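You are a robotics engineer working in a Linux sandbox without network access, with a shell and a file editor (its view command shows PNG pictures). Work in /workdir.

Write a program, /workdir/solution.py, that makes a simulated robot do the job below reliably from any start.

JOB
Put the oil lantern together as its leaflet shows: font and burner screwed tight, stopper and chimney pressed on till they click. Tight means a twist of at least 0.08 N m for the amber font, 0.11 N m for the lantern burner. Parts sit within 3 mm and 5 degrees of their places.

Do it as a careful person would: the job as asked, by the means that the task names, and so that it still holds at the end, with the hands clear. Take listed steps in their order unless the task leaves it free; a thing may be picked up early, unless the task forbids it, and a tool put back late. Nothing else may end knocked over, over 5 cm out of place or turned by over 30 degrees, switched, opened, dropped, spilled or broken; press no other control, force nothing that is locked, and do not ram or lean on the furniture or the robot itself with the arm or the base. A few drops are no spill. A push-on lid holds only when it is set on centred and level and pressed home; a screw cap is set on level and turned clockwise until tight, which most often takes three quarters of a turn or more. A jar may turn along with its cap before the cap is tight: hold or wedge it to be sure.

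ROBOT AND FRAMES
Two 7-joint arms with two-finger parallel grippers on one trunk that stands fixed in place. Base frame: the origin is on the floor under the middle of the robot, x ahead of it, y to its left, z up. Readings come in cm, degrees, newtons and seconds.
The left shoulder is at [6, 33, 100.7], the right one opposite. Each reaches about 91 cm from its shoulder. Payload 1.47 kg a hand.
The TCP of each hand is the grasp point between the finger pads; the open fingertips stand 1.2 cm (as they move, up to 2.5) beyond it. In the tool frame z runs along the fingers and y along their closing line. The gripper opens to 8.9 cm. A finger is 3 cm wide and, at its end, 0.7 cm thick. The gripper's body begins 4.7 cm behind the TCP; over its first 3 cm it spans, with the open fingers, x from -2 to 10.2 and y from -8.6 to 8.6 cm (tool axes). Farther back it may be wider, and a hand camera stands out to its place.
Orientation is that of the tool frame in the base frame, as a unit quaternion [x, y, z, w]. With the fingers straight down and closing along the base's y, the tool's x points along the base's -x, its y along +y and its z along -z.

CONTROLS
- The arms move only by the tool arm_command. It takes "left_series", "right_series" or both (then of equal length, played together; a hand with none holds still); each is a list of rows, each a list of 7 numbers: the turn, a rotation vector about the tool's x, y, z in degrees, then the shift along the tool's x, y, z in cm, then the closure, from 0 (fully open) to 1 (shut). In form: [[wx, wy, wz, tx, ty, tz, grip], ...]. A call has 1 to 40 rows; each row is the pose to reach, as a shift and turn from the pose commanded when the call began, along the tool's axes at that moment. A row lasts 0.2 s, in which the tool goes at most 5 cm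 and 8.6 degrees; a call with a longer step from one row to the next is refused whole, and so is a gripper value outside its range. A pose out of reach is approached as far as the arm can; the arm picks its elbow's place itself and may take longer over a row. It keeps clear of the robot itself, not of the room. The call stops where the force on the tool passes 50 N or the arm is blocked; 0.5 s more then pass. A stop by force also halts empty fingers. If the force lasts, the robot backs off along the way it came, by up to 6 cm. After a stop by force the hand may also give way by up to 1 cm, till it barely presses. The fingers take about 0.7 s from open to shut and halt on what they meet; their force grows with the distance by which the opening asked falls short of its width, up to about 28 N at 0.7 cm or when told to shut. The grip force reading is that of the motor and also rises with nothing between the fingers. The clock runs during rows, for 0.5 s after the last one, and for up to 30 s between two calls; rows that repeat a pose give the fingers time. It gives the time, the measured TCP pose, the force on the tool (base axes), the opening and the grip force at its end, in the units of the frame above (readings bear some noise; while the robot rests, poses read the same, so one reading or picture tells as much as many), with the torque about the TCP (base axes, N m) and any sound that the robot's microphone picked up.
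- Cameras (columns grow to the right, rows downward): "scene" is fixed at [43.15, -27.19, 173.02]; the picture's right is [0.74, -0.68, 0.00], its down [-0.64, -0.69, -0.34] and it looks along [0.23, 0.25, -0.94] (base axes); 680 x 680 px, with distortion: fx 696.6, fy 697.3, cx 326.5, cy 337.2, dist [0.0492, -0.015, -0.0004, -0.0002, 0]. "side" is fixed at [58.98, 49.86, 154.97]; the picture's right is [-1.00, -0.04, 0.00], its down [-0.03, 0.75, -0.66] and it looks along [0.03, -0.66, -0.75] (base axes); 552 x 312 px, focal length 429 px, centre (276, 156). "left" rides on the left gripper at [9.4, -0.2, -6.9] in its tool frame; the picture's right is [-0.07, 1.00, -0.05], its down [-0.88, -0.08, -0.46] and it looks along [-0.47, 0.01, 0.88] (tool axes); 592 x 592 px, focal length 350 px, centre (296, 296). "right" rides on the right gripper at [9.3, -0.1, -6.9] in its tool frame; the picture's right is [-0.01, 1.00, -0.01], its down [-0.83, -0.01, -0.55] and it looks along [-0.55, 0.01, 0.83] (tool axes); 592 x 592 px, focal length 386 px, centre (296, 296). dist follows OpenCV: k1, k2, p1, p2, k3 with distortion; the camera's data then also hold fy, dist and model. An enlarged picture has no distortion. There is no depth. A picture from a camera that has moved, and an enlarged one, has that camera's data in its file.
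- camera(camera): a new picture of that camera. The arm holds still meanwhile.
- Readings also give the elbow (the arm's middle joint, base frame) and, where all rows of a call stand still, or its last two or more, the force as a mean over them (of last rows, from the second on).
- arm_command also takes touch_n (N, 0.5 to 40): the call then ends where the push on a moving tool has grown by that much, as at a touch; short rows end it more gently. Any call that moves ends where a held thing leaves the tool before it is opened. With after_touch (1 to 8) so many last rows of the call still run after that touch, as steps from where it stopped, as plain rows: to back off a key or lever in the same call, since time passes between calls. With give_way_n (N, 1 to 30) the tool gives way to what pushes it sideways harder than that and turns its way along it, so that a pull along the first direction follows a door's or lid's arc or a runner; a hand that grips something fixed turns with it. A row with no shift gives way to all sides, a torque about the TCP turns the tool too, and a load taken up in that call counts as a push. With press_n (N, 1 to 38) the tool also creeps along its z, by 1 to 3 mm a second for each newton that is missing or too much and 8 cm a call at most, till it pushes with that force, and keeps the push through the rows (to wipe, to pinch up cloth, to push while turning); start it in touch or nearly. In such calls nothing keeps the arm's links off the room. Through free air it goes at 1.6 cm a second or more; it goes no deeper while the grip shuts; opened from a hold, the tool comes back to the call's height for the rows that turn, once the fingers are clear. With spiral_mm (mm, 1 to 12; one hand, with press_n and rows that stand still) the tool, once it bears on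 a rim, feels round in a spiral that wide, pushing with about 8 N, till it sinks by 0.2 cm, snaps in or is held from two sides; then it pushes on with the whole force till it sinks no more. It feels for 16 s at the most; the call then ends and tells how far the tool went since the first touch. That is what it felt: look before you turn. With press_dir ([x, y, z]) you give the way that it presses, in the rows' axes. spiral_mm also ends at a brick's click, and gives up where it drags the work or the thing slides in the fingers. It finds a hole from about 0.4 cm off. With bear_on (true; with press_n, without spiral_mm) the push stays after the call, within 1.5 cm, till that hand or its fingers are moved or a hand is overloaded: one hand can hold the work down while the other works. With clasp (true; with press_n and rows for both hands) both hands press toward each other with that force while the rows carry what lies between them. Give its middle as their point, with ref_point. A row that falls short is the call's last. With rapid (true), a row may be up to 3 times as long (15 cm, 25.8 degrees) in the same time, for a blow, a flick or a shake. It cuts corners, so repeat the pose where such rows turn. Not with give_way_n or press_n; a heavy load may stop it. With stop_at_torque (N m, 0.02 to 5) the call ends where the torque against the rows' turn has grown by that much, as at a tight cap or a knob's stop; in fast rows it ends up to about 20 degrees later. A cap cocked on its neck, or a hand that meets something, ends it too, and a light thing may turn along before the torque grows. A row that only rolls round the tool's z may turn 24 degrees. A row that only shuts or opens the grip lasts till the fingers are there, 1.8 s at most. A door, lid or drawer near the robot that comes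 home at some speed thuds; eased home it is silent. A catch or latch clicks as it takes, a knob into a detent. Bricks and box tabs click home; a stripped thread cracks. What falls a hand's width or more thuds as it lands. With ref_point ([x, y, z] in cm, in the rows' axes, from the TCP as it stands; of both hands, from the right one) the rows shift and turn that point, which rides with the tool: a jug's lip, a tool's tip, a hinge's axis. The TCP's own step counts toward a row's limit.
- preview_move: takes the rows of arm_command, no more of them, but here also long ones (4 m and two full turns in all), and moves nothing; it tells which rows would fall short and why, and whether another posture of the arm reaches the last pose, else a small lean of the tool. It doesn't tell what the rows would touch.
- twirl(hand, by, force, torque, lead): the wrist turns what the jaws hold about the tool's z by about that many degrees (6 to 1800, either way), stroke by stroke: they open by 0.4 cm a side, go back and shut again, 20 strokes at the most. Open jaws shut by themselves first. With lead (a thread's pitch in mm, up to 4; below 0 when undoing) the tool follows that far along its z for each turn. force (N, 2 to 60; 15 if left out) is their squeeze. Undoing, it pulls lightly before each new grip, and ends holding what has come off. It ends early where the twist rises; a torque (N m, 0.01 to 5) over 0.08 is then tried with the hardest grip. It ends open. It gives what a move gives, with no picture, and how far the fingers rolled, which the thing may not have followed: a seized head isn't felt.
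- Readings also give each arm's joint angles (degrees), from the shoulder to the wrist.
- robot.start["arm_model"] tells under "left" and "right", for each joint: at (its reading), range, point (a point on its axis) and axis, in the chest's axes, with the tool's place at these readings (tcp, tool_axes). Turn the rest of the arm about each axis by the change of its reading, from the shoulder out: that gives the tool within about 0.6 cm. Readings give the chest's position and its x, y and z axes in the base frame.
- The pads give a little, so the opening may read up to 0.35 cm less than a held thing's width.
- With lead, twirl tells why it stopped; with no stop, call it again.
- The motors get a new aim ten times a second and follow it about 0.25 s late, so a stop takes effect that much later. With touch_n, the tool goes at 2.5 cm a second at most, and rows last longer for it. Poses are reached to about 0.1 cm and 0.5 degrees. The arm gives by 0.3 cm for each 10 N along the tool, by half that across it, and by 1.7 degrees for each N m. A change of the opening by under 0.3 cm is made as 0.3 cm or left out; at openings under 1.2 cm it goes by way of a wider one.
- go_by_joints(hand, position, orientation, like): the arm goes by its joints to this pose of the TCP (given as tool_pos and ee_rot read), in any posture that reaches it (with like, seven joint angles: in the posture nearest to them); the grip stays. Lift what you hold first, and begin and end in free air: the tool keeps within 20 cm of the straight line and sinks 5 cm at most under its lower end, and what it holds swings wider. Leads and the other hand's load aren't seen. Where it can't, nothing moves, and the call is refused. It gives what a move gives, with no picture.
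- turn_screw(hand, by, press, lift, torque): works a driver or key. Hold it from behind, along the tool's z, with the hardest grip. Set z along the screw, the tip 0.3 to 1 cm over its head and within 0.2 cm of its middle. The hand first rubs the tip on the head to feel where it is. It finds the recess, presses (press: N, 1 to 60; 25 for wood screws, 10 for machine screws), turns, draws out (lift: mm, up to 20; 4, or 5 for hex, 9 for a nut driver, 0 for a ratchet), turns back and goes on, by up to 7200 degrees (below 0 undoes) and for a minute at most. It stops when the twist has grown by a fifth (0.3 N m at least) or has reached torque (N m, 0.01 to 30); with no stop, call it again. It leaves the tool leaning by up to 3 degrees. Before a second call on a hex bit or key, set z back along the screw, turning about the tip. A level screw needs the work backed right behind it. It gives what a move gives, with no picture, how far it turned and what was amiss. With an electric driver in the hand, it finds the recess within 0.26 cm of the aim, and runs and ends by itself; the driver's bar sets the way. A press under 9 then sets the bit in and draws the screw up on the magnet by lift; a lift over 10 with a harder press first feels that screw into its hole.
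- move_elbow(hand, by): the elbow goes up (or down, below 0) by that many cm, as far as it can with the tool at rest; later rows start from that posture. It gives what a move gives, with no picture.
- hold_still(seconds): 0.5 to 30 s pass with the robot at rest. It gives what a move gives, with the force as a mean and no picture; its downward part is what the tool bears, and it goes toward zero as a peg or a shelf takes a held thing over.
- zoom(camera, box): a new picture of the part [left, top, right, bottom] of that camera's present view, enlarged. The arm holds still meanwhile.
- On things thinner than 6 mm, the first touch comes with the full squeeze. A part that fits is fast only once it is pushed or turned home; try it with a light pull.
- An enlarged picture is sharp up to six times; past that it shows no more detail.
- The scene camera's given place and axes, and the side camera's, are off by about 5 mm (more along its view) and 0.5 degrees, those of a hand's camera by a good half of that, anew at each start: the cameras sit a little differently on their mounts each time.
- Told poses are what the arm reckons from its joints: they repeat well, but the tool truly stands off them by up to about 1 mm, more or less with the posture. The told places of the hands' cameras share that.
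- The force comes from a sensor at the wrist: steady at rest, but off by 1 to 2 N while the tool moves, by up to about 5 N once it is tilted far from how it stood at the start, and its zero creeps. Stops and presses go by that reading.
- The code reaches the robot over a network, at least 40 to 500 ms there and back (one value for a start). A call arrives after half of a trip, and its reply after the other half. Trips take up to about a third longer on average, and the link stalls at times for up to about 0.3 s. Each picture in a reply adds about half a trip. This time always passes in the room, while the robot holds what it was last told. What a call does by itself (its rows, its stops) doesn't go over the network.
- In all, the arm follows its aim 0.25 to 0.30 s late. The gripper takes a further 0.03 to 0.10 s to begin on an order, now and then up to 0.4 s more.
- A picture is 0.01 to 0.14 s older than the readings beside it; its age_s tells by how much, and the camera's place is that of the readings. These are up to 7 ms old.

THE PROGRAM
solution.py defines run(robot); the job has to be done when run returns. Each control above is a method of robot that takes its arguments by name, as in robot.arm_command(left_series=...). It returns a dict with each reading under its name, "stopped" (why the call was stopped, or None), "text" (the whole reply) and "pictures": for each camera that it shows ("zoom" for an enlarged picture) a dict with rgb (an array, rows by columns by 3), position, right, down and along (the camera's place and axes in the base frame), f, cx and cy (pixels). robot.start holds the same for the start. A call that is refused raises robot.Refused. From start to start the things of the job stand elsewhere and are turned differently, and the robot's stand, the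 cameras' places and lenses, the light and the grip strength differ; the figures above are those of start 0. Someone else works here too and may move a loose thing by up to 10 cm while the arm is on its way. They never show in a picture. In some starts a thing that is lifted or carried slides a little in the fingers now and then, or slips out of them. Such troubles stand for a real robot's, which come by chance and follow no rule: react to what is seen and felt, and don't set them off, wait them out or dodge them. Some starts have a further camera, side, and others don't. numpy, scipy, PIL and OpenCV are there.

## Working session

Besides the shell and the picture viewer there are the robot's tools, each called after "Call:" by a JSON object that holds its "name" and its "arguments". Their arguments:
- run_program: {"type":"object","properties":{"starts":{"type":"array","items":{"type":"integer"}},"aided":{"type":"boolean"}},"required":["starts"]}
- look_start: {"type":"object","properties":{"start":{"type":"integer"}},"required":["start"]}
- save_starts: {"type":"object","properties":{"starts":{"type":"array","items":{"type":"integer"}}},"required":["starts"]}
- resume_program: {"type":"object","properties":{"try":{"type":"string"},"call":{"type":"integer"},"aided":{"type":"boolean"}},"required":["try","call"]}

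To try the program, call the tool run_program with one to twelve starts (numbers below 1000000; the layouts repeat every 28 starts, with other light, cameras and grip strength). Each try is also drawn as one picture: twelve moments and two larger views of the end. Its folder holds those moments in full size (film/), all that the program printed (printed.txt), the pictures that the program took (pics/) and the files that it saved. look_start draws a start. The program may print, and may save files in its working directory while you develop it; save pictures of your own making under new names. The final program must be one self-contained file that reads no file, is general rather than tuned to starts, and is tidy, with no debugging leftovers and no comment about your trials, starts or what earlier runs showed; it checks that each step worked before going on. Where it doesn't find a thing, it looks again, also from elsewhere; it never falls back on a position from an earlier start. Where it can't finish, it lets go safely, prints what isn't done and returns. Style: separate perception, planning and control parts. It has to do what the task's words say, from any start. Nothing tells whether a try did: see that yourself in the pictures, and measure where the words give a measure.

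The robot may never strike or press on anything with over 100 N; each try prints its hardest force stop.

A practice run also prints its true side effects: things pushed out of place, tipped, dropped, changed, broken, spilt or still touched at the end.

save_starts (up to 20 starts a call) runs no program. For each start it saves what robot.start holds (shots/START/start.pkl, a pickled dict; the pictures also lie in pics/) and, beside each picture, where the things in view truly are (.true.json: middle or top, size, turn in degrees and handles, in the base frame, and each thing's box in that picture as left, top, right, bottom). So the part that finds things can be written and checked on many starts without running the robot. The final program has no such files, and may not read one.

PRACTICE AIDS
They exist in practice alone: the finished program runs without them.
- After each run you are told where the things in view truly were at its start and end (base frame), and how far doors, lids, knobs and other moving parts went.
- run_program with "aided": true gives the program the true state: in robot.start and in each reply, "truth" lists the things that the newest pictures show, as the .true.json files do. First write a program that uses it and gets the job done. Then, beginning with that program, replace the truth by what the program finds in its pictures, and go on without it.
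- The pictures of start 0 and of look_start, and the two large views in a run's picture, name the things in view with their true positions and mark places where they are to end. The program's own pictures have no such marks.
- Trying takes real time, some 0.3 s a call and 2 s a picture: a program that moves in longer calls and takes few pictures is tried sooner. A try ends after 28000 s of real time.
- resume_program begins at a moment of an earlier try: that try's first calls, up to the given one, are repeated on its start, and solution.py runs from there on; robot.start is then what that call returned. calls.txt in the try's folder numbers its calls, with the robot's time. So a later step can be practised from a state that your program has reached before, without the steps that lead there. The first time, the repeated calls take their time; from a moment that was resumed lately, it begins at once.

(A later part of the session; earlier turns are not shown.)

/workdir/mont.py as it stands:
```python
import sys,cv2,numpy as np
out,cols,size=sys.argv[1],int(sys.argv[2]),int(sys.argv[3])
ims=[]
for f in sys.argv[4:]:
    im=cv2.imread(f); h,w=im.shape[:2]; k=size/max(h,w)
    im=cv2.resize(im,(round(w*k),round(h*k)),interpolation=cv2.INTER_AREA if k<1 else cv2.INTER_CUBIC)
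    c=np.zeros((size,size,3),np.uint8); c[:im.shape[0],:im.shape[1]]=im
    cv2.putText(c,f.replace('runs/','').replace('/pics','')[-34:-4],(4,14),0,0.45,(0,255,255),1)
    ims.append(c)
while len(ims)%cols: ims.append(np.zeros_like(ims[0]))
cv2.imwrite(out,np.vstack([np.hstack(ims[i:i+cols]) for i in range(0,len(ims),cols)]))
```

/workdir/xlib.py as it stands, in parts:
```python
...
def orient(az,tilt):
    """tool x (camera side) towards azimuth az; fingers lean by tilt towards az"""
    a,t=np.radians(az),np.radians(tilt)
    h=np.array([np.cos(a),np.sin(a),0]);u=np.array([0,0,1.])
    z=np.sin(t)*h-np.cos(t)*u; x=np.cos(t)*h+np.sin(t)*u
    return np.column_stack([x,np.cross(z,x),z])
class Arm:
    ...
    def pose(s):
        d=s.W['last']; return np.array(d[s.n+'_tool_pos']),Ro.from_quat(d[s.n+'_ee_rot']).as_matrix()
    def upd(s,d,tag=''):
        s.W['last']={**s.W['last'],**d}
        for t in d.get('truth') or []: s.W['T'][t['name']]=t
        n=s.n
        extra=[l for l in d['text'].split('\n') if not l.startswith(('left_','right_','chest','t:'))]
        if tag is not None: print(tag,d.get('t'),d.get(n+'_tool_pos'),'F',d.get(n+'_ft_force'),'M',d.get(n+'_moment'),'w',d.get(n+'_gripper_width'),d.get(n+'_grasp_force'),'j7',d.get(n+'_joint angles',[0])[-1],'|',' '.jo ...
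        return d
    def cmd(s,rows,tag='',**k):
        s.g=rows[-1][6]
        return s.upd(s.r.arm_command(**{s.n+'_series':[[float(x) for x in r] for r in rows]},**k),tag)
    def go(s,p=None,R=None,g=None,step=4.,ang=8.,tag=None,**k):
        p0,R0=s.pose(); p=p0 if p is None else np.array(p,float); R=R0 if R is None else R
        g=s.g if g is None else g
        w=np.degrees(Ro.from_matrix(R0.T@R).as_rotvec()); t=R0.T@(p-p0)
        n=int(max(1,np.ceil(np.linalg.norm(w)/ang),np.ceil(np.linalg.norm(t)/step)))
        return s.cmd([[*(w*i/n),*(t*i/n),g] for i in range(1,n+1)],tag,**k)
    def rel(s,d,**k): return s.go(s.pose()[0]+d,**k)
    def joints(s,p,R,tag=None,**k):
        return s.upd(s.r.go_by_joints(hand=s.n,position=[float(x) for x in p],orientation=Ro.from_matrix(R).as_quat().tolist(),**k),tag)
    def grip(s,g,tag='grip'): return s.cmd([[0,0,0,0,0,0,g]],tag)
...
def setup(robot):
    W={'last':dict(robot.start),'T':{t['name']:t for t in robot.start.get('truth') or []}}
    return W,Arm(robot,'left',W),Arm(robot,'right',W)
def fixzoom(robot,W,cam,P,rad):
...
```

View /workdir/v/a.png

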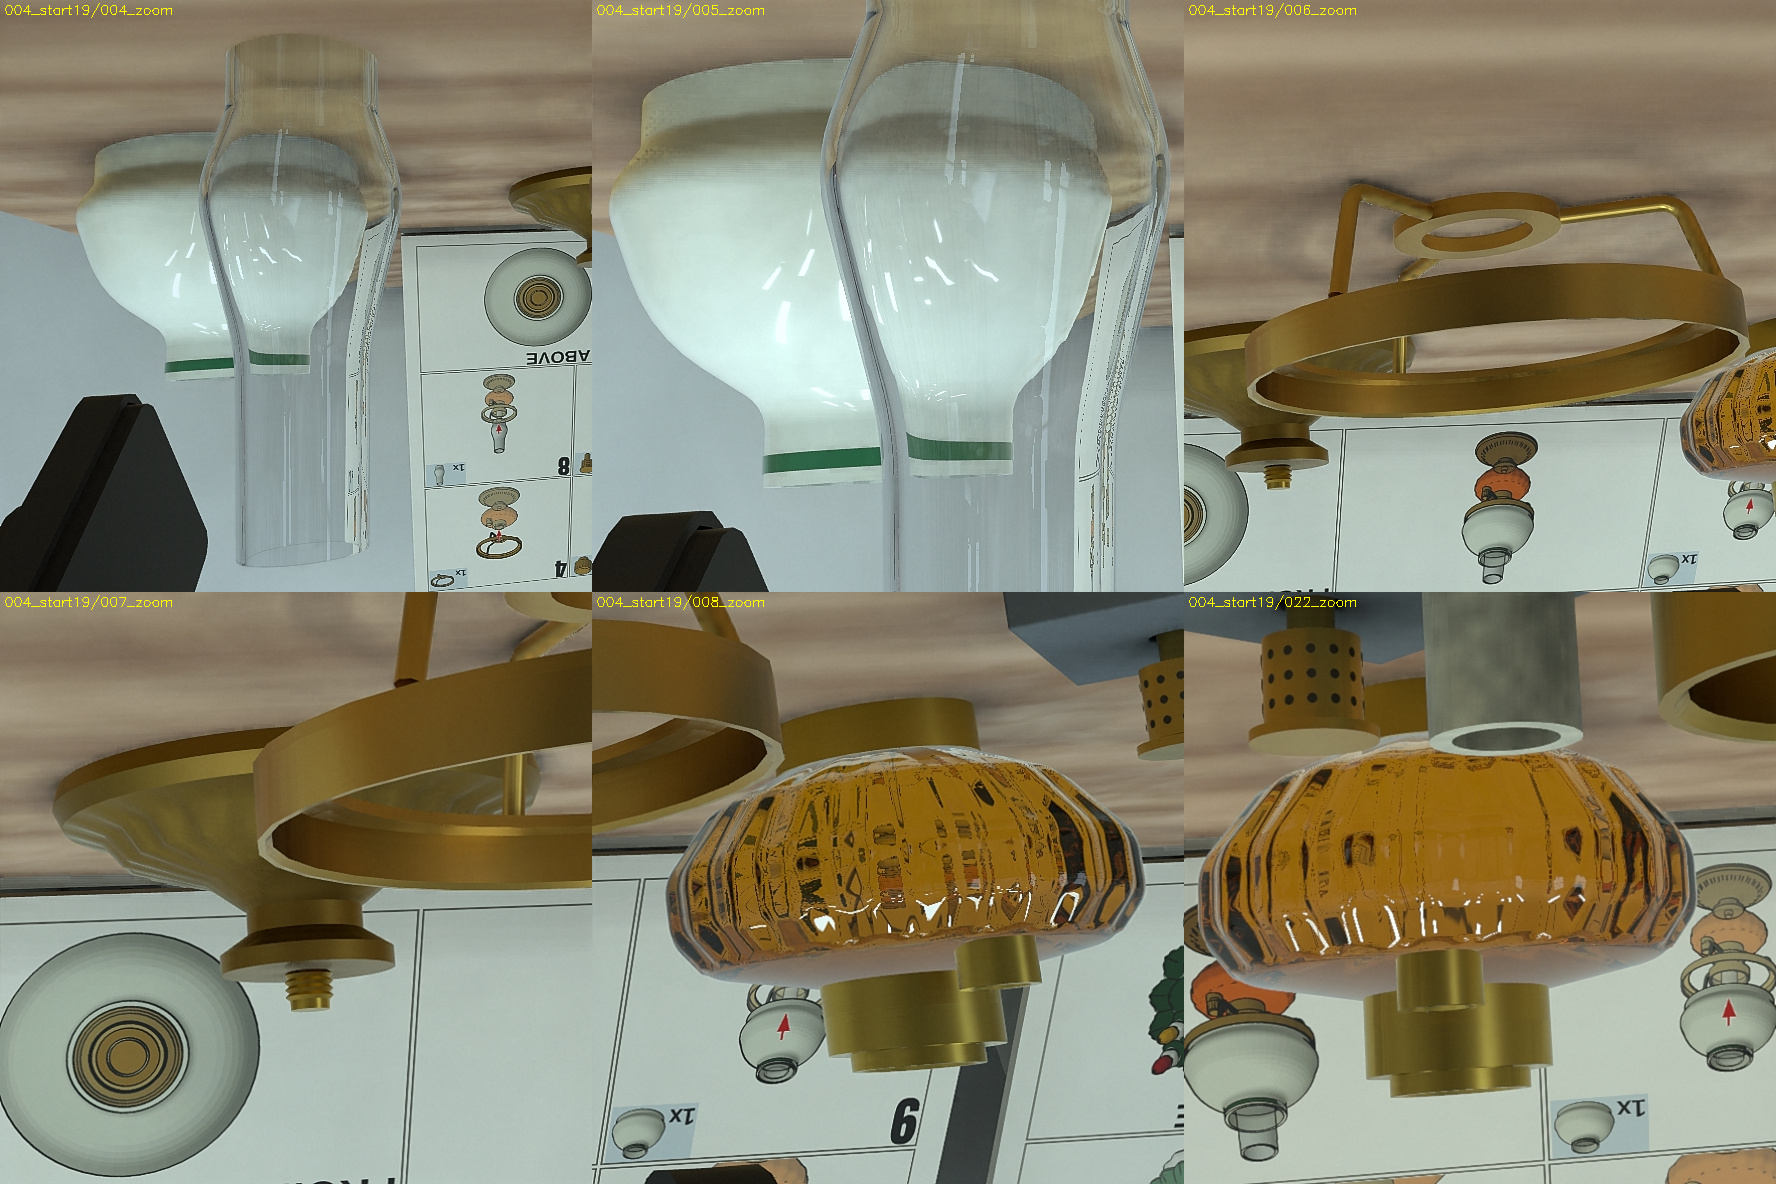

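View /workdir/v/b.png

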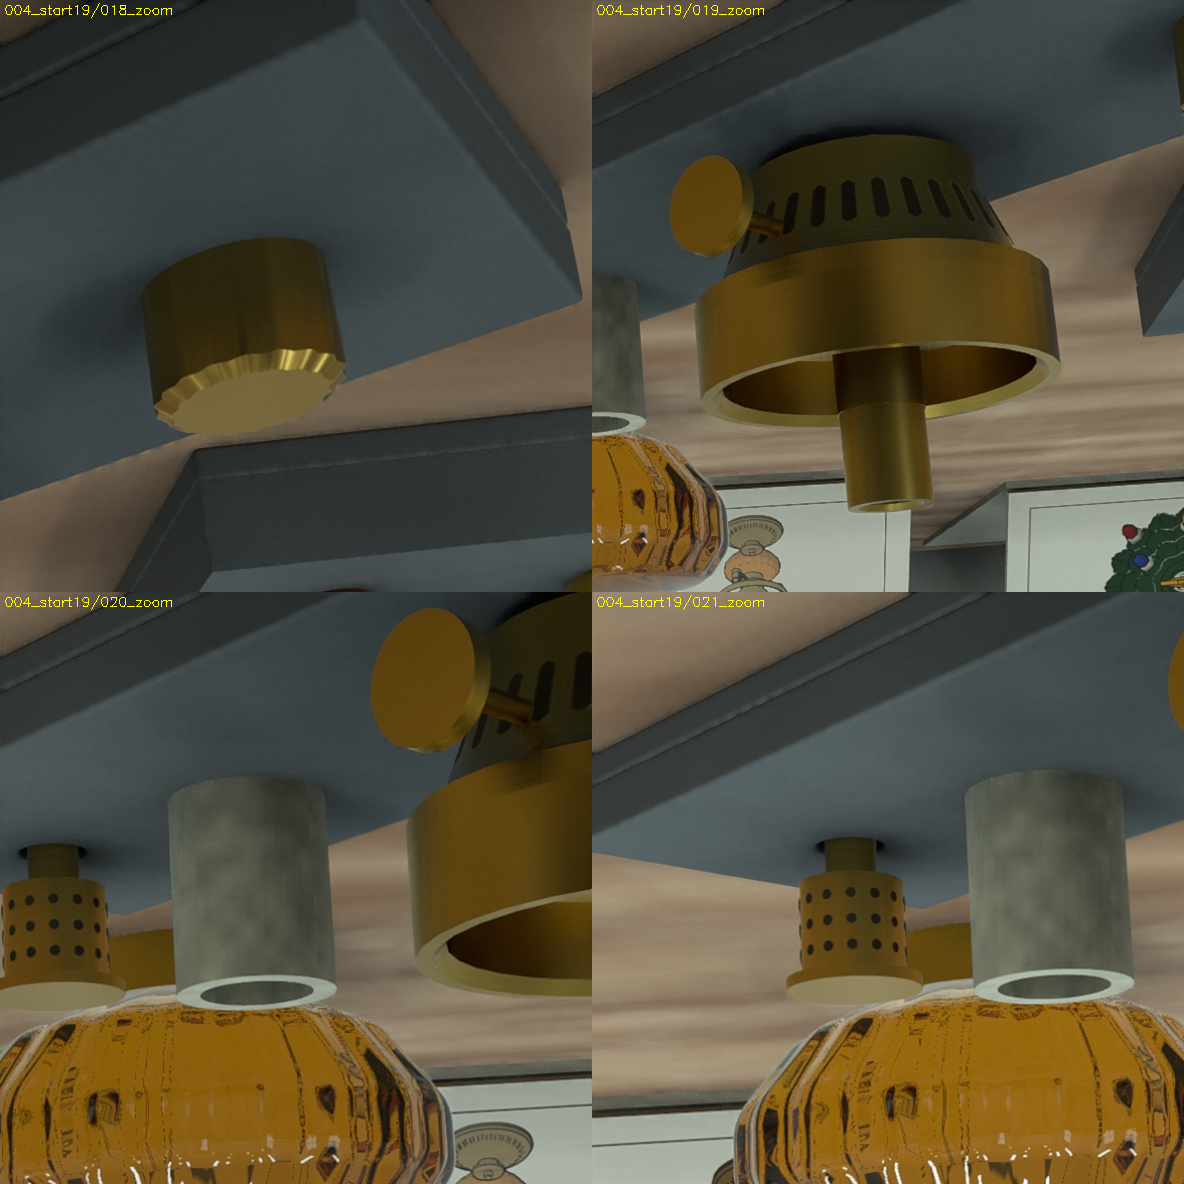

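View /workdir/v/c.png

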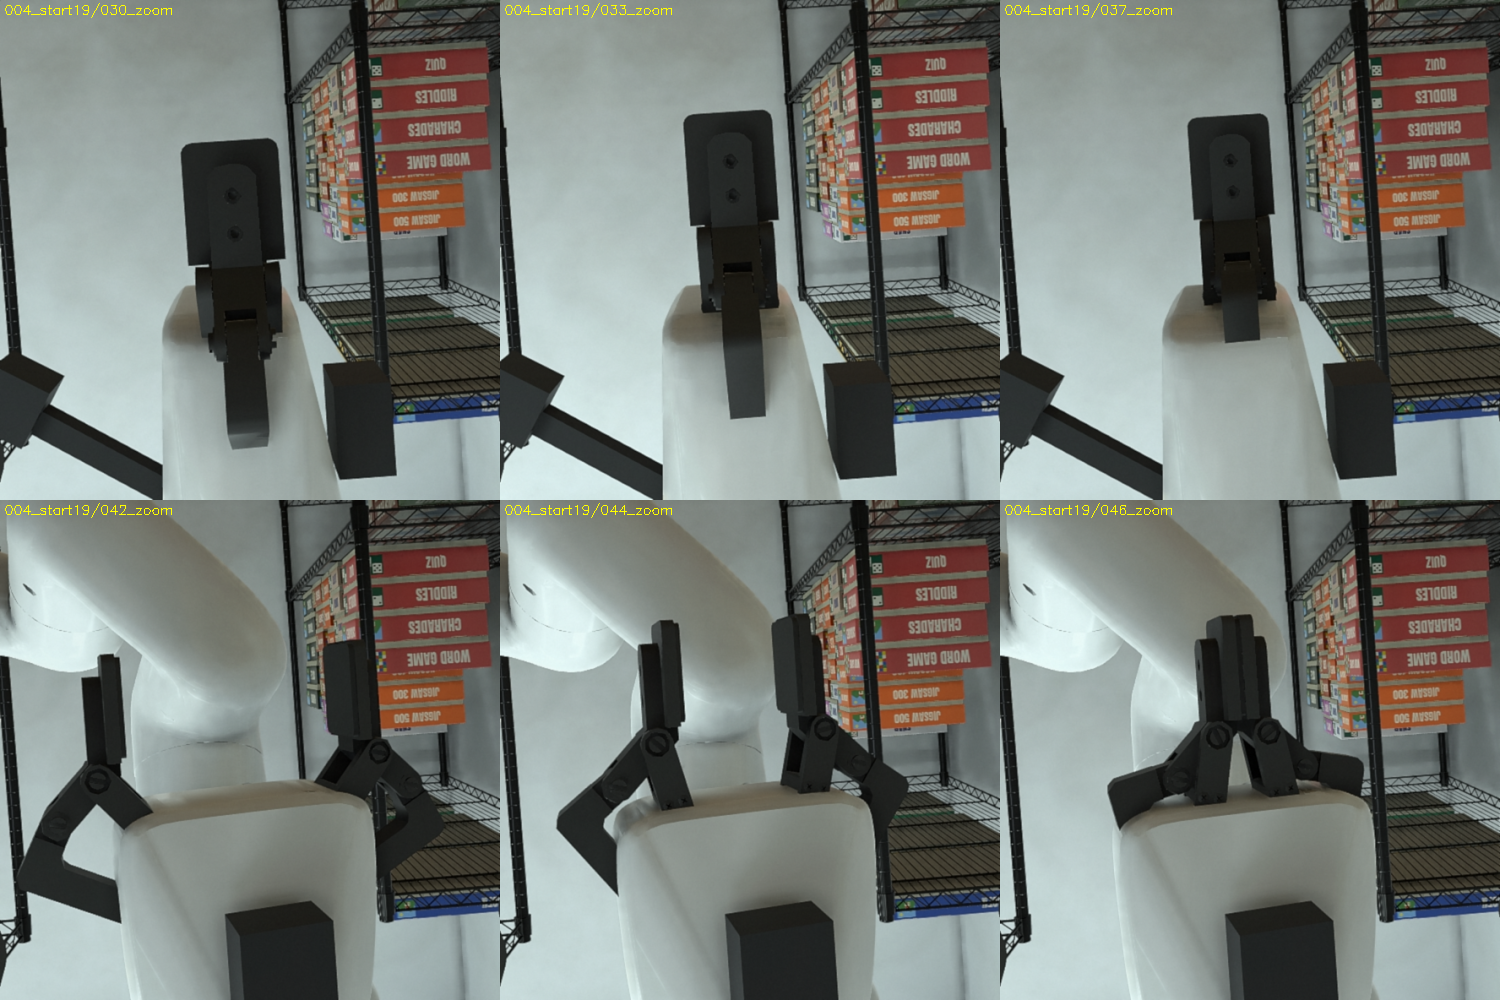

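```bash
cd /workdir && cat > vis.py <<'E'
import json,cv2,numpy as np
def load(f):
    c=json.load(open(f[:-4]+'.json')); c['rgb']=cv2.imread(f)[:,:,::-1].copy()
    for k in ('position','right','down','along'): c[k]=np.array(c[k])
    return c
def proj(c,P):
    q=(np.array(P)-c['position'])@np.array([c['right'],c['down'],c['along']]).T
    return np.stack([c['cx']+c['f']*q[...,0]/q[...,2],c['cy']+c['f']*q[...,1]/q[...,2]],-1)
def ray(c,u,v):
    d=c['along']+c['right']*(u-c['cx'])/c['f']+c['down']*(v-c['cy'])/c['f']; return d/np.linalg.norm(d)
def side(f,xy,z0,s,R,zr,k,step=1):
    c=load(f); h=np.array(xy)-c['position'][:2]; h/=np.linalg.norm(h); e=np.array([h[1],-h[0]])
    r,z=np.meshgrid(np.arange(-R,R,1/k),np.arange(zr[1],zr[0],-1/k))
    P=np.stack([xy[0]+e[0]*r*s,xy[1]+e[1]*r*s,z0+z*s],-1); uv=(proj(c,P)-.5).astype(np.float32)
    im=cv2.remap(c['rgb'][:,:,::-1].copy(),uv[...,0],uv[...,1],cv2.INTER_CUBIC)
    im=(255*(im/255.)**.7).astype(np.uint8)
    for a in np.arange(-int(R),R,step):
        for b in np.arange(np.ceil(zr[0]),zr[1],step):
            cv2.drawMarker(im,(round((a+R)*k),round((zr[1]-b)*k)),(255,0,0),cv2.MARKER_CROSS,7)
            if a==-int(R): cv2.putText(im,'%g'%b,(2,round((zr[1]-b)*k)-2),0,.4,(0,0,255))
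    return im
def pair(f,xy,z0,s,pts):
    c=load(f); out=[]
    for (u1,v1,u2,v2) in pts:
        d1,d2=ray(c,u1,v1),ray(c,u2,v2); D=np.linalg.norm(np.array(xy)-c['position'][:2])
        h1,h2=d1[:2]/np.linalg.norm(d1[:2]),d2[:2]/np.linalg.norm(d2[:2]); a=np.arccos(h1@h2)/2
        zs=[c['position'][2]+D*np.cos(a)*d[2]/np.linalg.norm(d[:2]) for d in (d1,d2)]
        out.append('(%.2f,%.2f)'%(D*np.sin(a)/s,(np.mean(zs)-z0)/s))
    print(f[-12:],' '.join(out))
E
python3 -c "
from vis import *
D='runs/004_start19/pics/%03d_zoom.png'; z=73.16; s=1.032
print('chimney'); pair(D%4,(56.6,-25.9),z,s,[(226,55,377,58),(224,105,378,108),(208,150,394,155),(199,195,402,198),(203,235,398,238),(220,295,382,298),(234,360,369,363),(236,562,369,548)])
print('shade'); pair(D%5,(68.6,-31.5),z,s,[(52,100,500,100),(49,150,502,150),(22,190,525,185),(17,212,530,205),(40,290,505,283),(90,350,470,340),(160,398,428,385),(171,425,421,412),(171,457,421,444),(171,474,421,461),(171,486,421,473)])
print('ring'); pair(D%6,(61.6,-11.8),z,s,[(62,342,560,288),(66,388,565,332),(211,228,376,208),(212,243,377,222),(238,240,350,226)])
print('foot'); pair(D%7,(75.9,-15.7),z,s,[(55,790,540,755),(54,812,541,776),(248,907,362,901),(248,930,362,925),(221,953,394,944),(221,974,395,965),(286,975,332,973),(289,1010-592+592,331,1009)] and [(a,b-592,c,d-592) for a,b,c,d in [(55,790,540,755),(54,812,541,776),(248,907,362,901),(248,930,362,925),(221,953,394,944),(221,974,395,965),(286,975,332,973),(289,1010,331,1009)]])
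print('font'); pair(D%8,(75.3,3.1),z,s,[(a-592,b-592,c-592,d-592) for a,b,c,d in [(776,722,975,705),(780,765,979,747),(700,820,1090,790),(667,900,1145,875),(700,970,1120,940),(821,986,1003,975),(828,1055,1007,1042),(853,1071,987,1061)]])
pair(D%22,(75.3,3.1),z,s,[(a-1184,b-592,c-1184,d-592) for a,b,c,d in [(1198,905,1695,880),(1364,996,1550,985),(1367,1078,1553,1064),(1391,1096,1531,1086)]])
pair(D%22,(72.3,3.3),z,s,[(a-1184,b-592,c-1184,d-592) for a,b,c,d in [(1396,955,1482,950),(1398,1008,1484,1003)]])
print('stopper'); pair(D%18,(55.1,14.1),z,s,[(142,295,325,252),(153,410,346,365),(166,420,334,380)])
print('burner'); pair(D%19,(58.4,9.7),z,s,[(a-592,b,c-592,d) for a,b,c,d in [(765,172,970,155),(760,200,976,180),(722,265,1015,245),(696,303,1052,275),(700,395,1060,366),(723,392,1036,368),(848,508,933,502),(857,508,924,503)]])
print('wick'); pair(D%20,(63.3,5.6),z,s,[(a,b-592,c,d-592) for a,b,c,d in [(168,797,325,788),(176,997,336,988),(200,996,313,990)]])
print('spreader'); pair(D%21,(64.8,2.9),z,s,[(a-592,b-592,c-592,d-592) for a,b,c,d in [(815,847,885,845),(825,846,877,844),(799,879,906,876),(800,975,908,970),(786,982,922,977),(786,993,923,988)]])
"; cat runs/004_start19/pics/003_right.json runs/004_start19/pics/004_zoom.json
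```

```text
chimney
004_zoom.png (1.97,-0.11) (1.99,1.32) (2.37,2.63) (2.56,3.84) (2.44,4.91) (2.01,6.48) (1.65,8.15) (1.57,12.89)
shade
005_zoom.png (4.78,-0.39) (4.80,0.79) (5.29,1.68) (5.39,2.17) (4.84,3.93) (3.95,5.22) (2.80,6.26) (2.60,6.86) (2.59,7.57) (2.59,7.95) (2.59,8.21)
ring
006_zoom.png (5.52,2.54) (5.49,3.55) (1.89,-0.00) (1.89,0.35) (1.28,0.34)
foot
007_zoom.png (4.84,-0.11) (4.85,0.33) (1.13,2.45) (1.13,2.91) (1.71,3.34) (1.71,3.76) (0.45,3.84) (0.41,4.54)
font
008_zoom.png (1.85,-0.12) (1.85,0.76) (3.59,1.82) (4.35,3.50) (3.82,4.84) (1.65,5.33) (1.62,6.67) (1.21,7.02)
022_zoom.png (4.36,3.56) (1.63,5.25) (1.61,6.65) (1.21,7.00)
022_zoom.png (0.69,4.86) (0.69,5.72)
stopper
018_zoom.png (0.69,0.93) (0.72,1.89) (0.62,1.99)
burner
019_zoom.png (1.36,1.16) (1.43,1.53) (1.91,2.46) (2.31,2.95) (2.30,4.16) (2.00,4.14) (0.54,5.72) (0.42,5.72)
wick
020_zoom.png (0.91,0.96) (0.91,3.35) (0.64,3.35)
spreader
021_zoom.png (0.42,1.06) (0.31,1.05) (0.64,1.47) (0.64,2.67) (0.81,2.76) (0.81,2.90)
{"position": [32.92, -19.43, 82.28], "right": [-0.0588, 0.9963, 0.0627], "down": [0.18, -0.0512, 0.9824], "along": [0.9819, 0.0691, -0.1764], "f": 353.9, "cx": 296.0, "cy": 296.0, "age_s": 0.029}{"position": [32.83, -19.43, 82.28], "right": [-0.0574, 0.9963, 0.0632], "down": [0.1806, -0.052, 0.9822], "along": [0.9819, 0.0677, -0.177], "f": 862.1, "cx": 594.4, "cy": 214.4, "age_s": 0.026}
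```

```bash
cd /workdir
cat >> xlib.py <<'E'
def tip(w): return 1.2+np.sqrt(5.5**2-(w/2-.889)**2)-4.204
def graspat(xy,zlow,w,az,tilt):
    """TCP such that the pad's lowest corner is at zlow and the axis xy runs over the pad"""
    R=orient(az,tilt); t=np.radians(tilt); off=-min(0.8,abs(tilt)/25*.8)*np.sign(tilt)
    q=np.array([off,0,tip(w)]); zq=zlow+(1.35-abs(off))*abs(np.sin(t))
    return np.array([xy[0],xy[1],zq])-R@q,R
def azim(n,xy): return np.degrees(np.arctan2(xy[1]-(33 if n=='left' else -33),xy[0]-6))
def show(W,*ns):
    for n in ns:
        t=W['T'][n]; print('   ',n,t['centre'],t['yaw'],t['tilt'],t['foot_top_z'],{k:v for k,v in t.items() if k not in('name','centre','yaw','tilt','foot_top_z','size','box')})
E
cat > e1.py <<'E'
def run(robot):
    W,L,R=setup(robot); T=W['T']; s=1.032
    C=lambda n:np.array(T[n]['centre'])
    z=73.16
    R.joints([50,-24,100],orient(10,0),tag='R')
    f=C('lantern foot')
    p,Q=graspat(f,z+2.8,3.6,azim('right',f),10)
    R.go(p+[0,0,12],Q,g=.35); R.go(p+[0,0,3],Q); R.go(p,Q,step=1,tag='at foot'); R.grip(1)
    R.rel([0,0,.6],tag='lift'); R.upd(robot.hold_still(seconds=1),'weigh')
    site=np.array([71.5,-19,0])
    R.rel([*(site-f)[:2],0],step=1); R.rel([0,0,-1],step=.1,touch_n=4,tag='down'); R.grip(.35)
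    R.rel([0,0,14])
    R.go([66,-19,86+4],orient(10,0))
    for zz in (0,-10):
        print(robot.preview_move(right_series=[[0,0,0,d,0,zz,0] for d in range(1,14)])['text'])
    fixzoom(robot,W,'scene',site+[0,0,z],12); show(W,'lantern foot')
    f=C('amber font'); p,Q=graspat(f,z+5.45*s,3.4,azim('right',f),22)
    R.go(p+[0,0,8],Q,g=.35); R.go(p+[0,0,3],Q); R.go(p,Q,step=1,tag='at font'); R.grip(1)
    R.rel([0,0,7],tag='lift'); R.upd(robot.hold_still(seconds=1),'weigh')
    R.upd(robot.camera(camera='right'),None); show(W,'amber font')
    f=C('lantern foot'); p,Q=graspat(f,z+(5.45+4.6)*s+.5,3.4,azim('right',f)+60,22)
    R.go(p+[0,0,1.5],Q); R.go(p,Q,tag='over');R.go(p,Q,tag='over')
    fixzoom(robot,W,'side',site+[0,0,z+6],9); show(W,'lantern foot','amber font')
    R.rel([0,0,-1.6],step=.08,touch_n=6,tag='down')
    fixzoom(robot,W,'side',site+[0,0,z+6],9); show(W,'lantern foot','amber font')
E
cat xlib.py e1.py > solution.py
```

```text
(no output)
```

Call:
{"name": "run_program", "arguments": {"starts": [19], "aided": true}}

```text
start 19: the program ran to its end; ended at 42 s after 30 calls; force stops 0; side effects: oil font is still touched; picture: runs/005_start19/film.png
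truly, at the start (base frame, cm): lantern foot middle [75.9, -15.7, 75.5], turned -116.0 degrees; shade ring middle [61.6, -11.8, 75.1], turned -102.0 degrees; round wick middle [63.3, 5.6, 75.4], turned -100.0 degrees; flame spreader middle [64.8, 2.9, 74.9], turned -88.0 degrees; opal shade middle [68.6, -31.5, 77.5], turned -90.0 degrees; amber font middle [75.3, 3.1, 76.8], turned 177.0 degrees; filler stopper middle [55.1, 14.1, 74.5], turned 32.0 degrees; lantern burner middle [58.4, 9.7, 76.3], turned -49.0 degrees; glass chimney middle [56.6, -25.9, 79.9], turned 175.0 degrees; burner holder middle [60.0, 8.5, 73.7], turned -49.0 degrees; red peg light middle [62.5, 17.7, 75.3], turned -174.0 degrees; yellow peg light middle [62.1, 21.0, 75.3], turned -174.0 degrees; red peg light middle [61.8, 24.4, 75.3], turned -174.0 degrees; blue peg light middle [66.2, 18.1, 75.3], turned -174.0 degrees
truly, at the end (base frame, cm): lantern foot middle [71.4, -19.0, 75.5], turned -117.0 degrees; shade ring middle [61.6, -11.8, 75.1], turned -102.0 degrees; round wick middle [63.3, 5.6, 75.4], turned -100.0 degrees; flame spreader middle [64.8, 2.9, 74.9], turned -88.0 degrees; opal shade middle [68.6, -31.5, 77.5], turned -90.0 degrees; amber font middle [71.4, -19.0, 81.3], turned -136.0 degrees; filler stopper middle [55.1, 14.1, 74.5], turned 32.0 degrees; lantern burner middle [58.4, 9.7, 76.3], turned -49.0 degrees; glass chimney middle [56.6, -25.9, 79.9], turned 175.0 degrees; lantern leaflet middle [97.0, -7.8, 86.5], turned -97.0 degrees; burner holder middle [60.0, 8.5, 73.7], turned -49.0 degrees; blue peg light middle [66.2, 18.1, 75.3], turned -174.0 degrees; red peg light middle [62.5, 17.7, 75.3], turned -174.0 degrees; red peg light middle [65.9, 21.4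, 75.3], turned -174.0 degrees; yellow peg light middle [62.1, 21.0, 75.3], turned -174.0 degrees; red peg light middle [61.8, 24.4, 75.3], turned -174.0 degrees
M [-0.02, 0.01, 0.0] w 3.51 27.9 j7 2.9 | right joints allow a turn about the tool's z of: [200.0, -200.0] stopped in row 8 (right hand): the force on the tool changed by as much as was asked; the commanded pose now lies on the row's line, as far along as the tool got
grip 20.0 [71.43, -19.11, 78.58] F [0.3, -0.1, 0.3] M [0.01, 0.06, 0.0] w 5.76 0.0 j7 2.9 | right joints allow a turn about the tool's z of: [200.0, -200.0]
right hand would fall short: row 10, 11, 12, 13 (row 10: the arm is stretched; short by 0.7 cm and 0.0 degrees; no clear posture reaches the last pose from here; it does with the tool turned by [25.0, -17.0, 0.0] degrees about the base axes)
right hand would fall short: row 7, 8, 9, 10, 11, 12, 13 (row 7: the arm is stretched; short by 0.8 cm and 0.0 degrees; no clear posture reaches the last pose from here; it does with the tool turned by [5.0, -30.0, 0.0] degrees about the base axes)
    lantern foot [71.5, -18.9, 75.5] -116.0 0 [73.2, 77.9] {}
at font 28.5 [75.22, 2.88, 81.59] F [0.1, -0.4, -0.2] M [0.06, 0.01, 0.03] w 5.76 0.2 j7 5.6 | right joints allow a turn about the tool's z of: [190.0, -200.0]
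grip 30.3 [75.21, 2.88, 81.57] F [0.1, -0.2, 0.0] M [0.02, 0.01, 0.03] w 3.33 27.8 j7 5.7 | right joints allow a turn about the tool's z of: [190.0, -200.0]
lift 31.5 [75.17, 2.84, 88.51] F [-0.2, -0.2, -2.4] M [0.03, -0.02, 0.01] w 3.33 27.5 j7 4.8 | right joints allow a turn about the tool's z of: [180.0, -190.0]
weigh 33.2 [75.18, 2.85, 88.56] F [0.0, 0.0, -2.1] M [0.0, 0.02, 0.0] w 3.33 27.7 j7 4.9 | 
    amber font [75.3, 3.1, 83.8] 177.0 0 [80.1, 87.4] {}
over 36.5 [71.4, -19.13, 86.7] F [0.3, -0.3, -3.1] M [0.08, 0.04, 0.02] w 3.33 27.2 j7 -63.9 | right joints allow a turn about the tool's z of: [260.0, -130.0]
over 37.4 [71.39, -19.11, 86.87] F [-0.1, 0.0, -2.4] M [0.01, -0.02, -0.01] w 3.33 26.9 j7 -63.9 | right joints allow a turn about the tool's z of: [260.0, -130.0]
    lantern foot [71.5, -18.9, 75.5] -116.0 0 [73.2, 77.9] {}
    amber font [71.4, -19.0, 81.8] -136.0 1 [78.1, 85.5] {}
down 41.3 [71.45, -19.17, 86.29] F [0.4, -0.1, -2.4] M [0.02, -0.02, -0.02] w 3.33 26.9 j7 -64.0 | right joints allow a turn about the tool's z of: [260.0, -130.0] stopped in row 13 (right hand): the force on the tool changed by as much as was asked; the commanded pose now lies on the row's line, as far along as the tool got
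    lantern foot [71.4, -19.0, 75.5] -117.0 0 [73.2, 77.9] {}
    amber font [71.4, -19.0, 81.3] -136.0 0 [77.6, 84.9] {}
```

```bash
cd /workdir; head -5 runs/005_start19/printed.txt | cut -c1-120; tail -3 runs/005_start19/calls.txt; D=runs/005_start19/pics;  Z=($(ls $D/*.png)); python3 mont.py v/a.png 3 500 ${Z[@]: -3}
```

```text
R 3.7 [50.03, -24.07, 100.05] F [0.2, 0.0, 0.4] M [0.0, 0.03, 0.0] w 8.88 0.1 j7 1.4 | 
at foot 11.1 [75.78, -15.86, 78.51] F [0.1, 0.2, 0.0] M [-0.03, 0.02, 0.0] w 5.79 0.0 j7 4.0 | right joints allow a turn
grip 12.3 [75.83, -15.9, 78.55] F [1.2, -2.3, 0.6] M [0.09, 0.03, -0.05] w 3.51 28.1 j7 4.2 | right joints allow a turn 
lift 13.2 [75.72, -15.73, 78.61] F [-0.2, -0.2, -5.8] M [0.03, -0.03, -0.01] w 3.51 28.0 j7 4.2 | right joints allow a t
weigh 14.8 [75.77, -15.85, 78.87] F [0.2, 0.2, -6.0] M [-0.03, 0.04, -0.01] w 3.51 27.6 j7 4.1 | 
28 37.8 s zoom
29 41.3 s arm_command
30 41.4 s zoom
```

View /workdir/v/a.png

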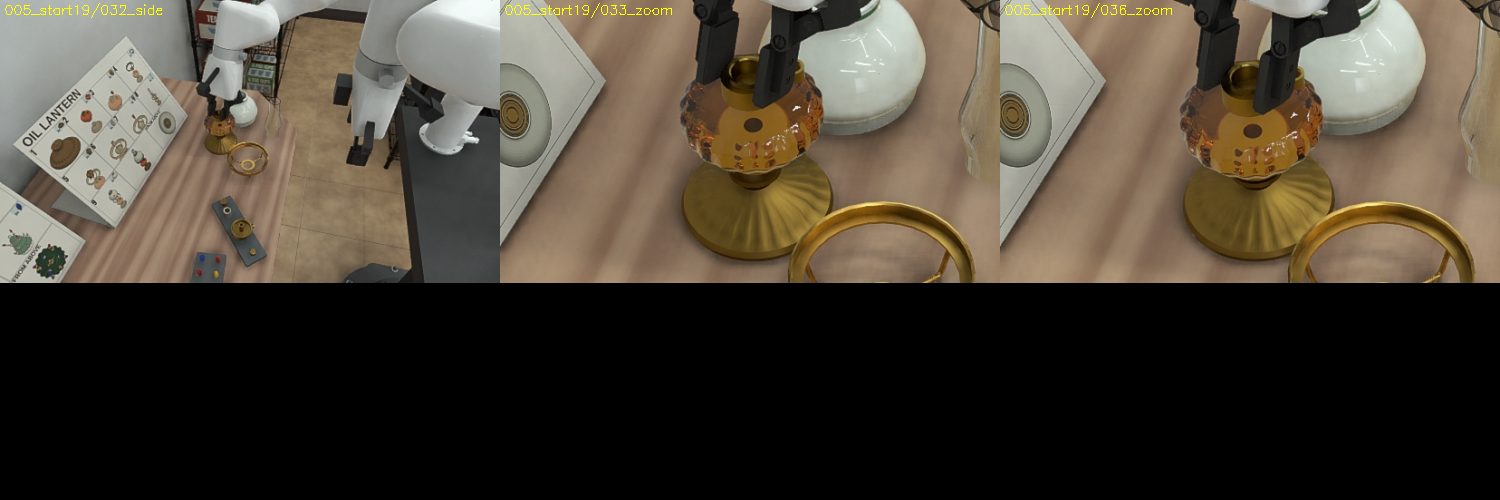

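```bash
cd /workdir && python3 - <<'E'
s=open('xlib.py').read()
s=s.replace("('left_','right_','chest','t:')","('left_','right_','chest','t:','right joints','left joints')")
s=s.replace("for i in range(1,n+1)],tag,**k)","for i in list(range(1,n+1))+([] if k else [n,n])],tag,**k)")
s+='''
def print(*a):
    open('log.txt','a').write(' '.join(str(x) for x in a)+'\\n')
def press(A,n,rows=4,tag='press',**k):
    p,Q=A.pose(); return A.cmd([[0,0,0,0,0,0,A.g]]*rows,tag,press_n=n,press_dir=(Q.T@[0,0,-1]).tolist(),**k)
def turn(A,xy,deg,n,rate=5,tag='turn',**k):
    p,Q=A.pose(); d=Q.T@[0,0,-1]; m=int(np.ceil(abs(deg)/rate)); ref=Q.T@np.array([xy[0]-p[0],xy[1]-p[1],0])
    if n: k.update(press_n=n,press_dir=d.tolist())
    return A.cmd([[*(d*deg*i/m),0,0,0,A.g] for i in range(1,m+1)],tag,ref_point=ref.tolist(),**k)
def peek(robot,W,cam,*ns):
    for t in robot.camera(camera=cam).get('truth') or []: W['T'][t['name']]=t
    show(W,*ns)
'''
open('xlib.py','w').write(s)
E
cat > e1.py <<'E'
def run(robot):
    W,L,R=setup(robot); T=W['T']; s=1.032
    z=73.16
    p,Q=R.pose(); xy=(p+Q@[-.704,0,tip(3.4)])[:2]
    d=press(R,8); print(list(d.keys()), list(d.get('pictures',{}))); show(W,'lantern foot','amber font')
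    peek(robot,W,'side','lantern foot','amber font')
    for i in range(5):
        turn(R,xy,30,8,stop_at_torque=.1); show(W,'lantern foot','amber font')
    R.grip(.45); peek(robot,W,'side','lantern foot','amber font')
E
cat xlib.py e1.py > solution.py; cat > lg <<'E'
#!/bin/bash
D=$(ls -d /workdir/runs/* | tail -1); echo $D; tail -1 $D/calls.txt; cat $D/log.txt
E
chmod +x lg
```

```text
(no output)
```

Call:
{"name": "resume_program", "arguments": {"try": "005_start19", "call": 30, "aided": true}}

```text
start 19: the program ran to its end; ended at 55 s after 9 calls; force stops 0; side effects: the hand isn't clear of oil font; picture: runs/006_start19/film.png
truly, at the start (base frame, cm): lantern foot middle [75.9, -15.7, 75.5], turned -116.0 degrees; shade ring middle [61.6, -11.8, 75.1], turned -102.0 degrees; round wick middle [63.3, 5.6, 75.4], turned -100.0 degrees; flame spreader middle [64.8, 2.9, 74.9], turned -88.0 degrees; opal shade middle [68.6, -31.5, 77.5], turned -90.0 degrees; amber font middle [75.3, 3.1, 76.8], turned 177.0 degrees; filler stopper middle [55.1, 14.1, 74.5], turned 32.0 degrees; lantern burner middle [58.4, 9.7, 76.3], turned -49.0 degrees; glass chimney middle [56.6, -25.9, 79.9], turned 175.0 degrees; burner holder middle [60.0, 8.5, 73.7], turned -49.0 degrees; red peg light middle [62.5, 17.7, 75.3], turned -174.0 degrees; yellow peg light middle [62.1, 21.0, 75.3], turned -174.0 degrees; red peg light middle [61.8, 24.4, 75.3], turned -174.0 degrees; blue peg light middle [66.2, 18.1, 75.3], turned -174.0 degrees
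truly, at the end (base frame, cm): lantern foot middle [71.4, -18.9, 75.5], turned -117.0 degrees; shade ring middle [61.6, -11.8, 75.1], turned -102.0 degrees; round wick middle [63.3, 5.6, 75.4], turned -100.0 degrees; flame spreader middle [64.8, 2.9, 74.9], turned -88.0 degrees; opal shade middle [68.6, -31.5, 77.5], turned -90.0 degrees; amber font middle [71.4, -18.9, 81.2], turned 74.0 degrees; filler stopper middle [55.1, 14.1, 74.5], turned 32.0 degrees; lantern burner middle [58.4, 9.7, 76.3], turned -49.0 degrees; glass chimney middle [56.6, -25.9, 79.9], turned 175.0 degrees; lantern leaflet middle [97.0, -7.8, 86.5], turned -97.0 degrees; burner holder middle [60.0, 8.5, 73.7], turned -49.0 degrees; blue peg light middle [66.2, 18.1, 75.3], turned -174.0 degrees; red peg light middle [62.5, 17.7, 75.3], turned -174.0 degrees; red peg light middle [65.9, 21.4, 75.3], turned -174.0 degrees; yellow peg light middle [62.1, 21.0, 75.3], turned -174.0 degrees; red peg light middle [61.8, 24.4, 75.3], turned -174.0 degrees
```

```bash
cd /workdir; ./lg
```

```text
/workdir/runs/006_start19
39 54.6 s camera
press 43.0 [71.43, -19.19, 86.29] F [-4.1, -1.4, 6.1] M [-0.02, 0.19, -0.03] w 3.33 26.3 j7 -64.0 | 
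['stopped', 'text', 't', 'left_tool_pos', 'left_ee_rot', 'left_ft_force', 'left_mean force', 'left_moment', 'left_gripper_width', 'left_grasp_force', 'left_joint angles', 'left_elbow', 'right_tool_pos', 'right_ee_rot', 'right_ft_force', 'right_mean force', 'right_moment', 'right_gripper_width', 'right_grasp_force', 'right_joint angles', 'right_elbow', "right joints allow a turn about the tool's z of", 'chest position', 'chest axes', 'truth', 'pictures'] []
    lantern foot [71.4, -19.0, 75.5] -117.0 0 [73.2, 77.9] {}
    amber font [71.4, -19.0, 81.3] -136.0 0 [77.6, 84.9] {}
    lantern foot [71.4, -19.0, 75.5] -117.0 0 [73.2, 77.9] {}
    amber font [71.4, -19.0, 81.3] -136.0 0 [77.6, 84.9] {}
turn 45.1 [71.38, -19.16, 86.28] F [-3.4, -1.8, 5.7] M [0.02, 0.17, 0.0] w 3.33 27.4 j7 -33.1 | 
    lantern foot [71.4, -18.9, 75.5] -117.0 0 [73.2, 77.9] {}
    amber font [71.4, -18.9, 81.3] -166.0 0 [77.6, 84.9] {}
turn 47.0 [71.35, -19.08, 86.26] F [-1.2, -2.8, 5.4] M [0.04, 0.22, 0.03] w 3.33 27.0 j7 5.2 | 
    lantern foot [71.4, -18.9, 75.5] -117.0 0 [73.2, 77.9] {}
    amber font [71.4, -18.9, 81.3] 164.0 0 [77.6, 84.9] {}
turn 48.9 [71.34, -19.03, 86.26] F [0.6, -2.0, 4.7] M [-0.01, -0.03, 0.01] w 3.33 26.9 j7 43.5 | 
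    lantern foot [71.4, -18.9, 75.5] -117.0 0 [73.2, 77.9] {}
    amber font [71.4, -18.9, 81.2] 134.0 0 [77.6, 84.9] {}
turn 50.8 [71.38, -18.97, 86.26] F [-0.8, -3.9, 5.3] M [0.08, -0.12, 0.06] w 3.33 27.0 j7 72.9 | 
    lantern foot [71.4, -18.9, 75.5] -117.0 0 [73.2, 77.9] {}
    amber font [71.4, -18.9, 81.2] 104.0 0 [77.6, 84.9] {}
turn 52.7 [71.41, -18.94, 86.25] F [-0.2, -3.4, 6.3] M [0.06, -0.08, 0.03] w 3.33 26.3 j7 97.3 | 
    lantern foot [71.4, -18.9, 75.5] -117.0 0 [73.2, 77.9] {}
    amber font [71.4, -18.9, 81.2] 74.0 0 [77.6, 84.9] {}
grip 54.4 [71.41, -18.94, 86.26] F [-0.4, -0.5, 0.0] M [0.06, -0.05, 0.03] w 4.83 0.1 j7 97.3 | 
    lantern foot [71.4, -18.9, 75.5] -117.0 0 [73.2, 77.9] {}
    amber font [71.4, -18.9, 81.2] 74.0 0 [77.6, 84.9] {}
```

```bash
cd /workdir && cat > e1.py <<'E'
def run(robot):
    W,L,R=setup(robot); T=W['T']; s=1.032
    z=73.16
    p,Q=R.pose(); xy=(p+Q@[-.704,0,tip(3.4)])[:2]; print(xy)
    R.rel([0,0,3])
    zb=77.58
    p,Q=graspat(xy,zb+5.9*s,3.4,azim('right',xy)+60,0)
    R.go(p+[0,0,3],Q); R.go(p,Q,step=1,tag='at');R.go(p,Q,step=1,tag='at')
    for i in range(3):
        d=R.upd(robot.twirl(hand='right',by=720,force=15,torque=.12,lead=1.4),'twirl'); peek(robot,W,'side','lantern foot','amber font')
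        print(d['stopped'])
    R.grip(1); press(R,20)
    for i in range(8):
        turn(R,xy,3,20,rate=1,bear_on=True); d=R.upd(robot.hold_still(seconds=.5),'hs');show(W,'lantern foot','amber font')
        if abs(d['right_moment'][2])>.3: break
E
cat xlib.py e1.py > solution.py
```

```text
(no output)
```

Call:
{"name": "resume_program", "arguments": {"try": "006_start19", "call": 39, "aided": true}}

```text
start 19: the program ran to its end; ended at 164 s after 18 calls; force stops 0; side effects: oil font is still touched; picture: runs/007_start19/film.png
truly, at the start (base frame, cm): lantern foot middle [75.9, -15.7, 75.5], turned -116.0 degrees; shade ring middle [61.6, -11.8, 75.1], turned -102.0 degrees; round wick middle [63.3, 5.6, 75.4], turned -100.0 degrees; flame spreader middle [64.8, 2.9, 74.9], turned -88.0 degrees; opal shade middle [68.6, -31.5, 77.5], turned -90.0 degrees; amber font middle [75.3, 3.1, 76.8], turned 177.0 degrees; filler stopper middle [55.1, 14.1, 74.5], turned 32.0 degrees; lantern burner middle [58.4, 9.7, 76.3], turned -49.0 degrees; glass chimney middle [56.6, -25.9, 79.9], turned 175.0 degrees; burner holder middle [60.0, 8.5, 73.7], turned -49.0 degrees; red peg light middle [62.5, 17.7, 75.3], turned -174.0 degrees; yellow peg light middle [62.1, 21.0, 75.3], turned -174.0 degrees; red peg light middle [61.8, 24.4, 75.3], turned -174.0 degrees; blue peg light middle [66.2, 18.1, 75.3], turned -174.0 degrees
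truly, at the end (base frame, cm): lantern foot middle [71.5, -18.6, 75.5], turned -124.0 degrees; shade ring middle [61.6, -11.8, 75.1], turned -102.0 degrees; round wick middle [63.3, 5.6, 75.4], turned -100.0 degrees; flame spreader middle [64.8, 2.9, 74.9], turned -88.0 degrees; opal shade middle [68.6, -31.5, 77.5], turned -90.0 degrees; amber font middle [71.5, -18.6, 80.8], turned 90.0 degrees; filler stopper middle [55.1, 14.1, 74.5], turned 32.0 degrees; lantern burner middle [58.4, 9.7, 76.3], turned -49.0 degrees; glass chimney middle [56.6, -25.9, 79.9], turned 175.0 degrees; lantern leaflet middle [97.0, -7.8, 86.5], turned -97.0 degrees; burner holder middle [60.0, 8.5, 73.7], turned -49.0 degrees; blue peg light middle [66.2, 18.1, 75.3], turned -174.0 degrees; red peg light middle [62.5, 17.7, 75.3], turned -174.0 degrees; red peg light middle [65.9, 21.4, 75.3], turned -174.0 degrees; yellow peg light middle [62.1, 21.0, 75.3], turned -174.0 degrees; red peg light middle [61.8, 24.4, 75.3], turned -174.0 degrees
```

```bash
cd /workdir; ./lg
```

```text
/workdir/runs/007_start19
57 163.8 s hold_still
[ 71.46932971 -19.22102911]
at 62.8 [71.45, -19.27, 86.03] F [-0.3, -0.2, -0.1] M [0.04, -0.04, 0.0] w 4.83 0.1 j7 -55.3 | 
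at 64.0 [71.46, -19.25, 86.13] F [-0.3, 0.1, 0.1] M [-0.01, -0.04, 0.0] w 4.83 0.2 j7 -55.8 | 
twirl 105.8 [71.48, -19.02, 85.88] F [-0.4, 0.1, 0.1] M [-0.02, -0.07, 0.0] w 5.19 0.2 j7 113.0 | fingers rolled: 720.0 strokes: 5
    lantern foot [71.5, -18.9, 75.5] -118.0 0 [73.2, 77.9] {}
    amber font [71.5, -18.9, 80.9] 74.0 0 [77.3, 84.6] {}
None
twirl 141.3 [71.46, -18.89, 85.68] F [-0.7, -0.2, 0.0] M [0.03, -0.12, 0.0] w 5.25 0.0 j7 36.7 | fingers rolled: 334.0 strokes: 4 stopped: the twist at the wrist rose to the torque asked for
    lantern foot [71.4, -18.8, 75.5] -122.0 0 [73.2, 77.9] {}
    amber font [71.4, -18.8, 80.8] 98.0 0 [77.1, 84.4] {}
the twist at the wrist rose to the torque asked for
twirl 153.4 [71.44, -18.89, 85.68] F [-0.7, 0.0, -0.1] M [0.0, -0.12, 0.0] w 5.13 0.0 j7 37.4 | fingers rolled: 1.0 strokes: 2 stopped: the twist at the wrist rose to the torque asked for
    lantern foot [71.4, -18.7, 75.5] -122.0 0 [73.2, 77.9] {}
    amber font [71.4, -18.7, 80.8] 96.0 0 [77.1, 84.4] {}
the twist at the wrist rose to the torque asked for
grip 154.9 [71.44, -18.89, 85.69] F [-0.8, 0.1, -0.2] M [-0.02, -0.12, 0.01] w 3.36 27.9 j7 37.4 | 
press 156.3 [71.44, -18.88, 85.68] F [-13.1, -2.6, 20.0] M [-0.13, 0.16, 0.05] w 3.36 27.7 j7 37.3 | 
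turn 157.6 [71.45, -18.88, 85.66] F [-13.3, -2.4, 20.3] M [-0.16, 0.17, 0.15] w 3.36 28.5 j7 40.1 | 
hs 158.8 [71.45, -18.88, 85.66] F [-13.1, -2.3, 20.3] M [-0.17, 0.18, 0.14] w 3.36 27.5 j7 40.1 | 
    lantern foot [71.4, -18.7, 75.5] -122.0 0 [73.2, 77.9] {}
    amber font [71.4, -18.7, 80.8] 93.0 0 [77.1, 84.4] {}
turn 160.1 [71.49, -18.87, 85.6] F [-11.0, -2.1, 18.5] M [-0.19, 0.23, 0.29] w 3.36 27.3 j7 42.5 | 
hs 161.3 [71.49, -18.87, 85.6] F [-11.3, -2.3, 18.7] M [-0.15, 0.2, 0.26] w 3.36 27.9 j7 42.6 | 
    lantern foot [71.4, -18.7, 75.5] -122.0 0 [73.2, 77.9] {}
    amber font [71.4, -18.7, 80.8] 92.0 0 [77.1, 84.4] {}
turn 162.6 [71.57, -18.73, 85.57] F [-9.3, -1.3, 19.0] M [-0.04, 0.2, 0.55] w 3.39 28.1 j7 44.6 | 
hs 163.8 [71.57, -18.72, 85.57] F [-9.3, -1.2, 19.0] M [-0.06, 0.19, 0.52] w 3.39 27.0 j7 44.7 | 
    lantern foot [71.5, -18.6, 75.5] -124.0 0 [73.2, 77.9] {}
    amber font [71.5, -18.6, 80.8] 90.0 0 [77.1, 84.4] {}
```

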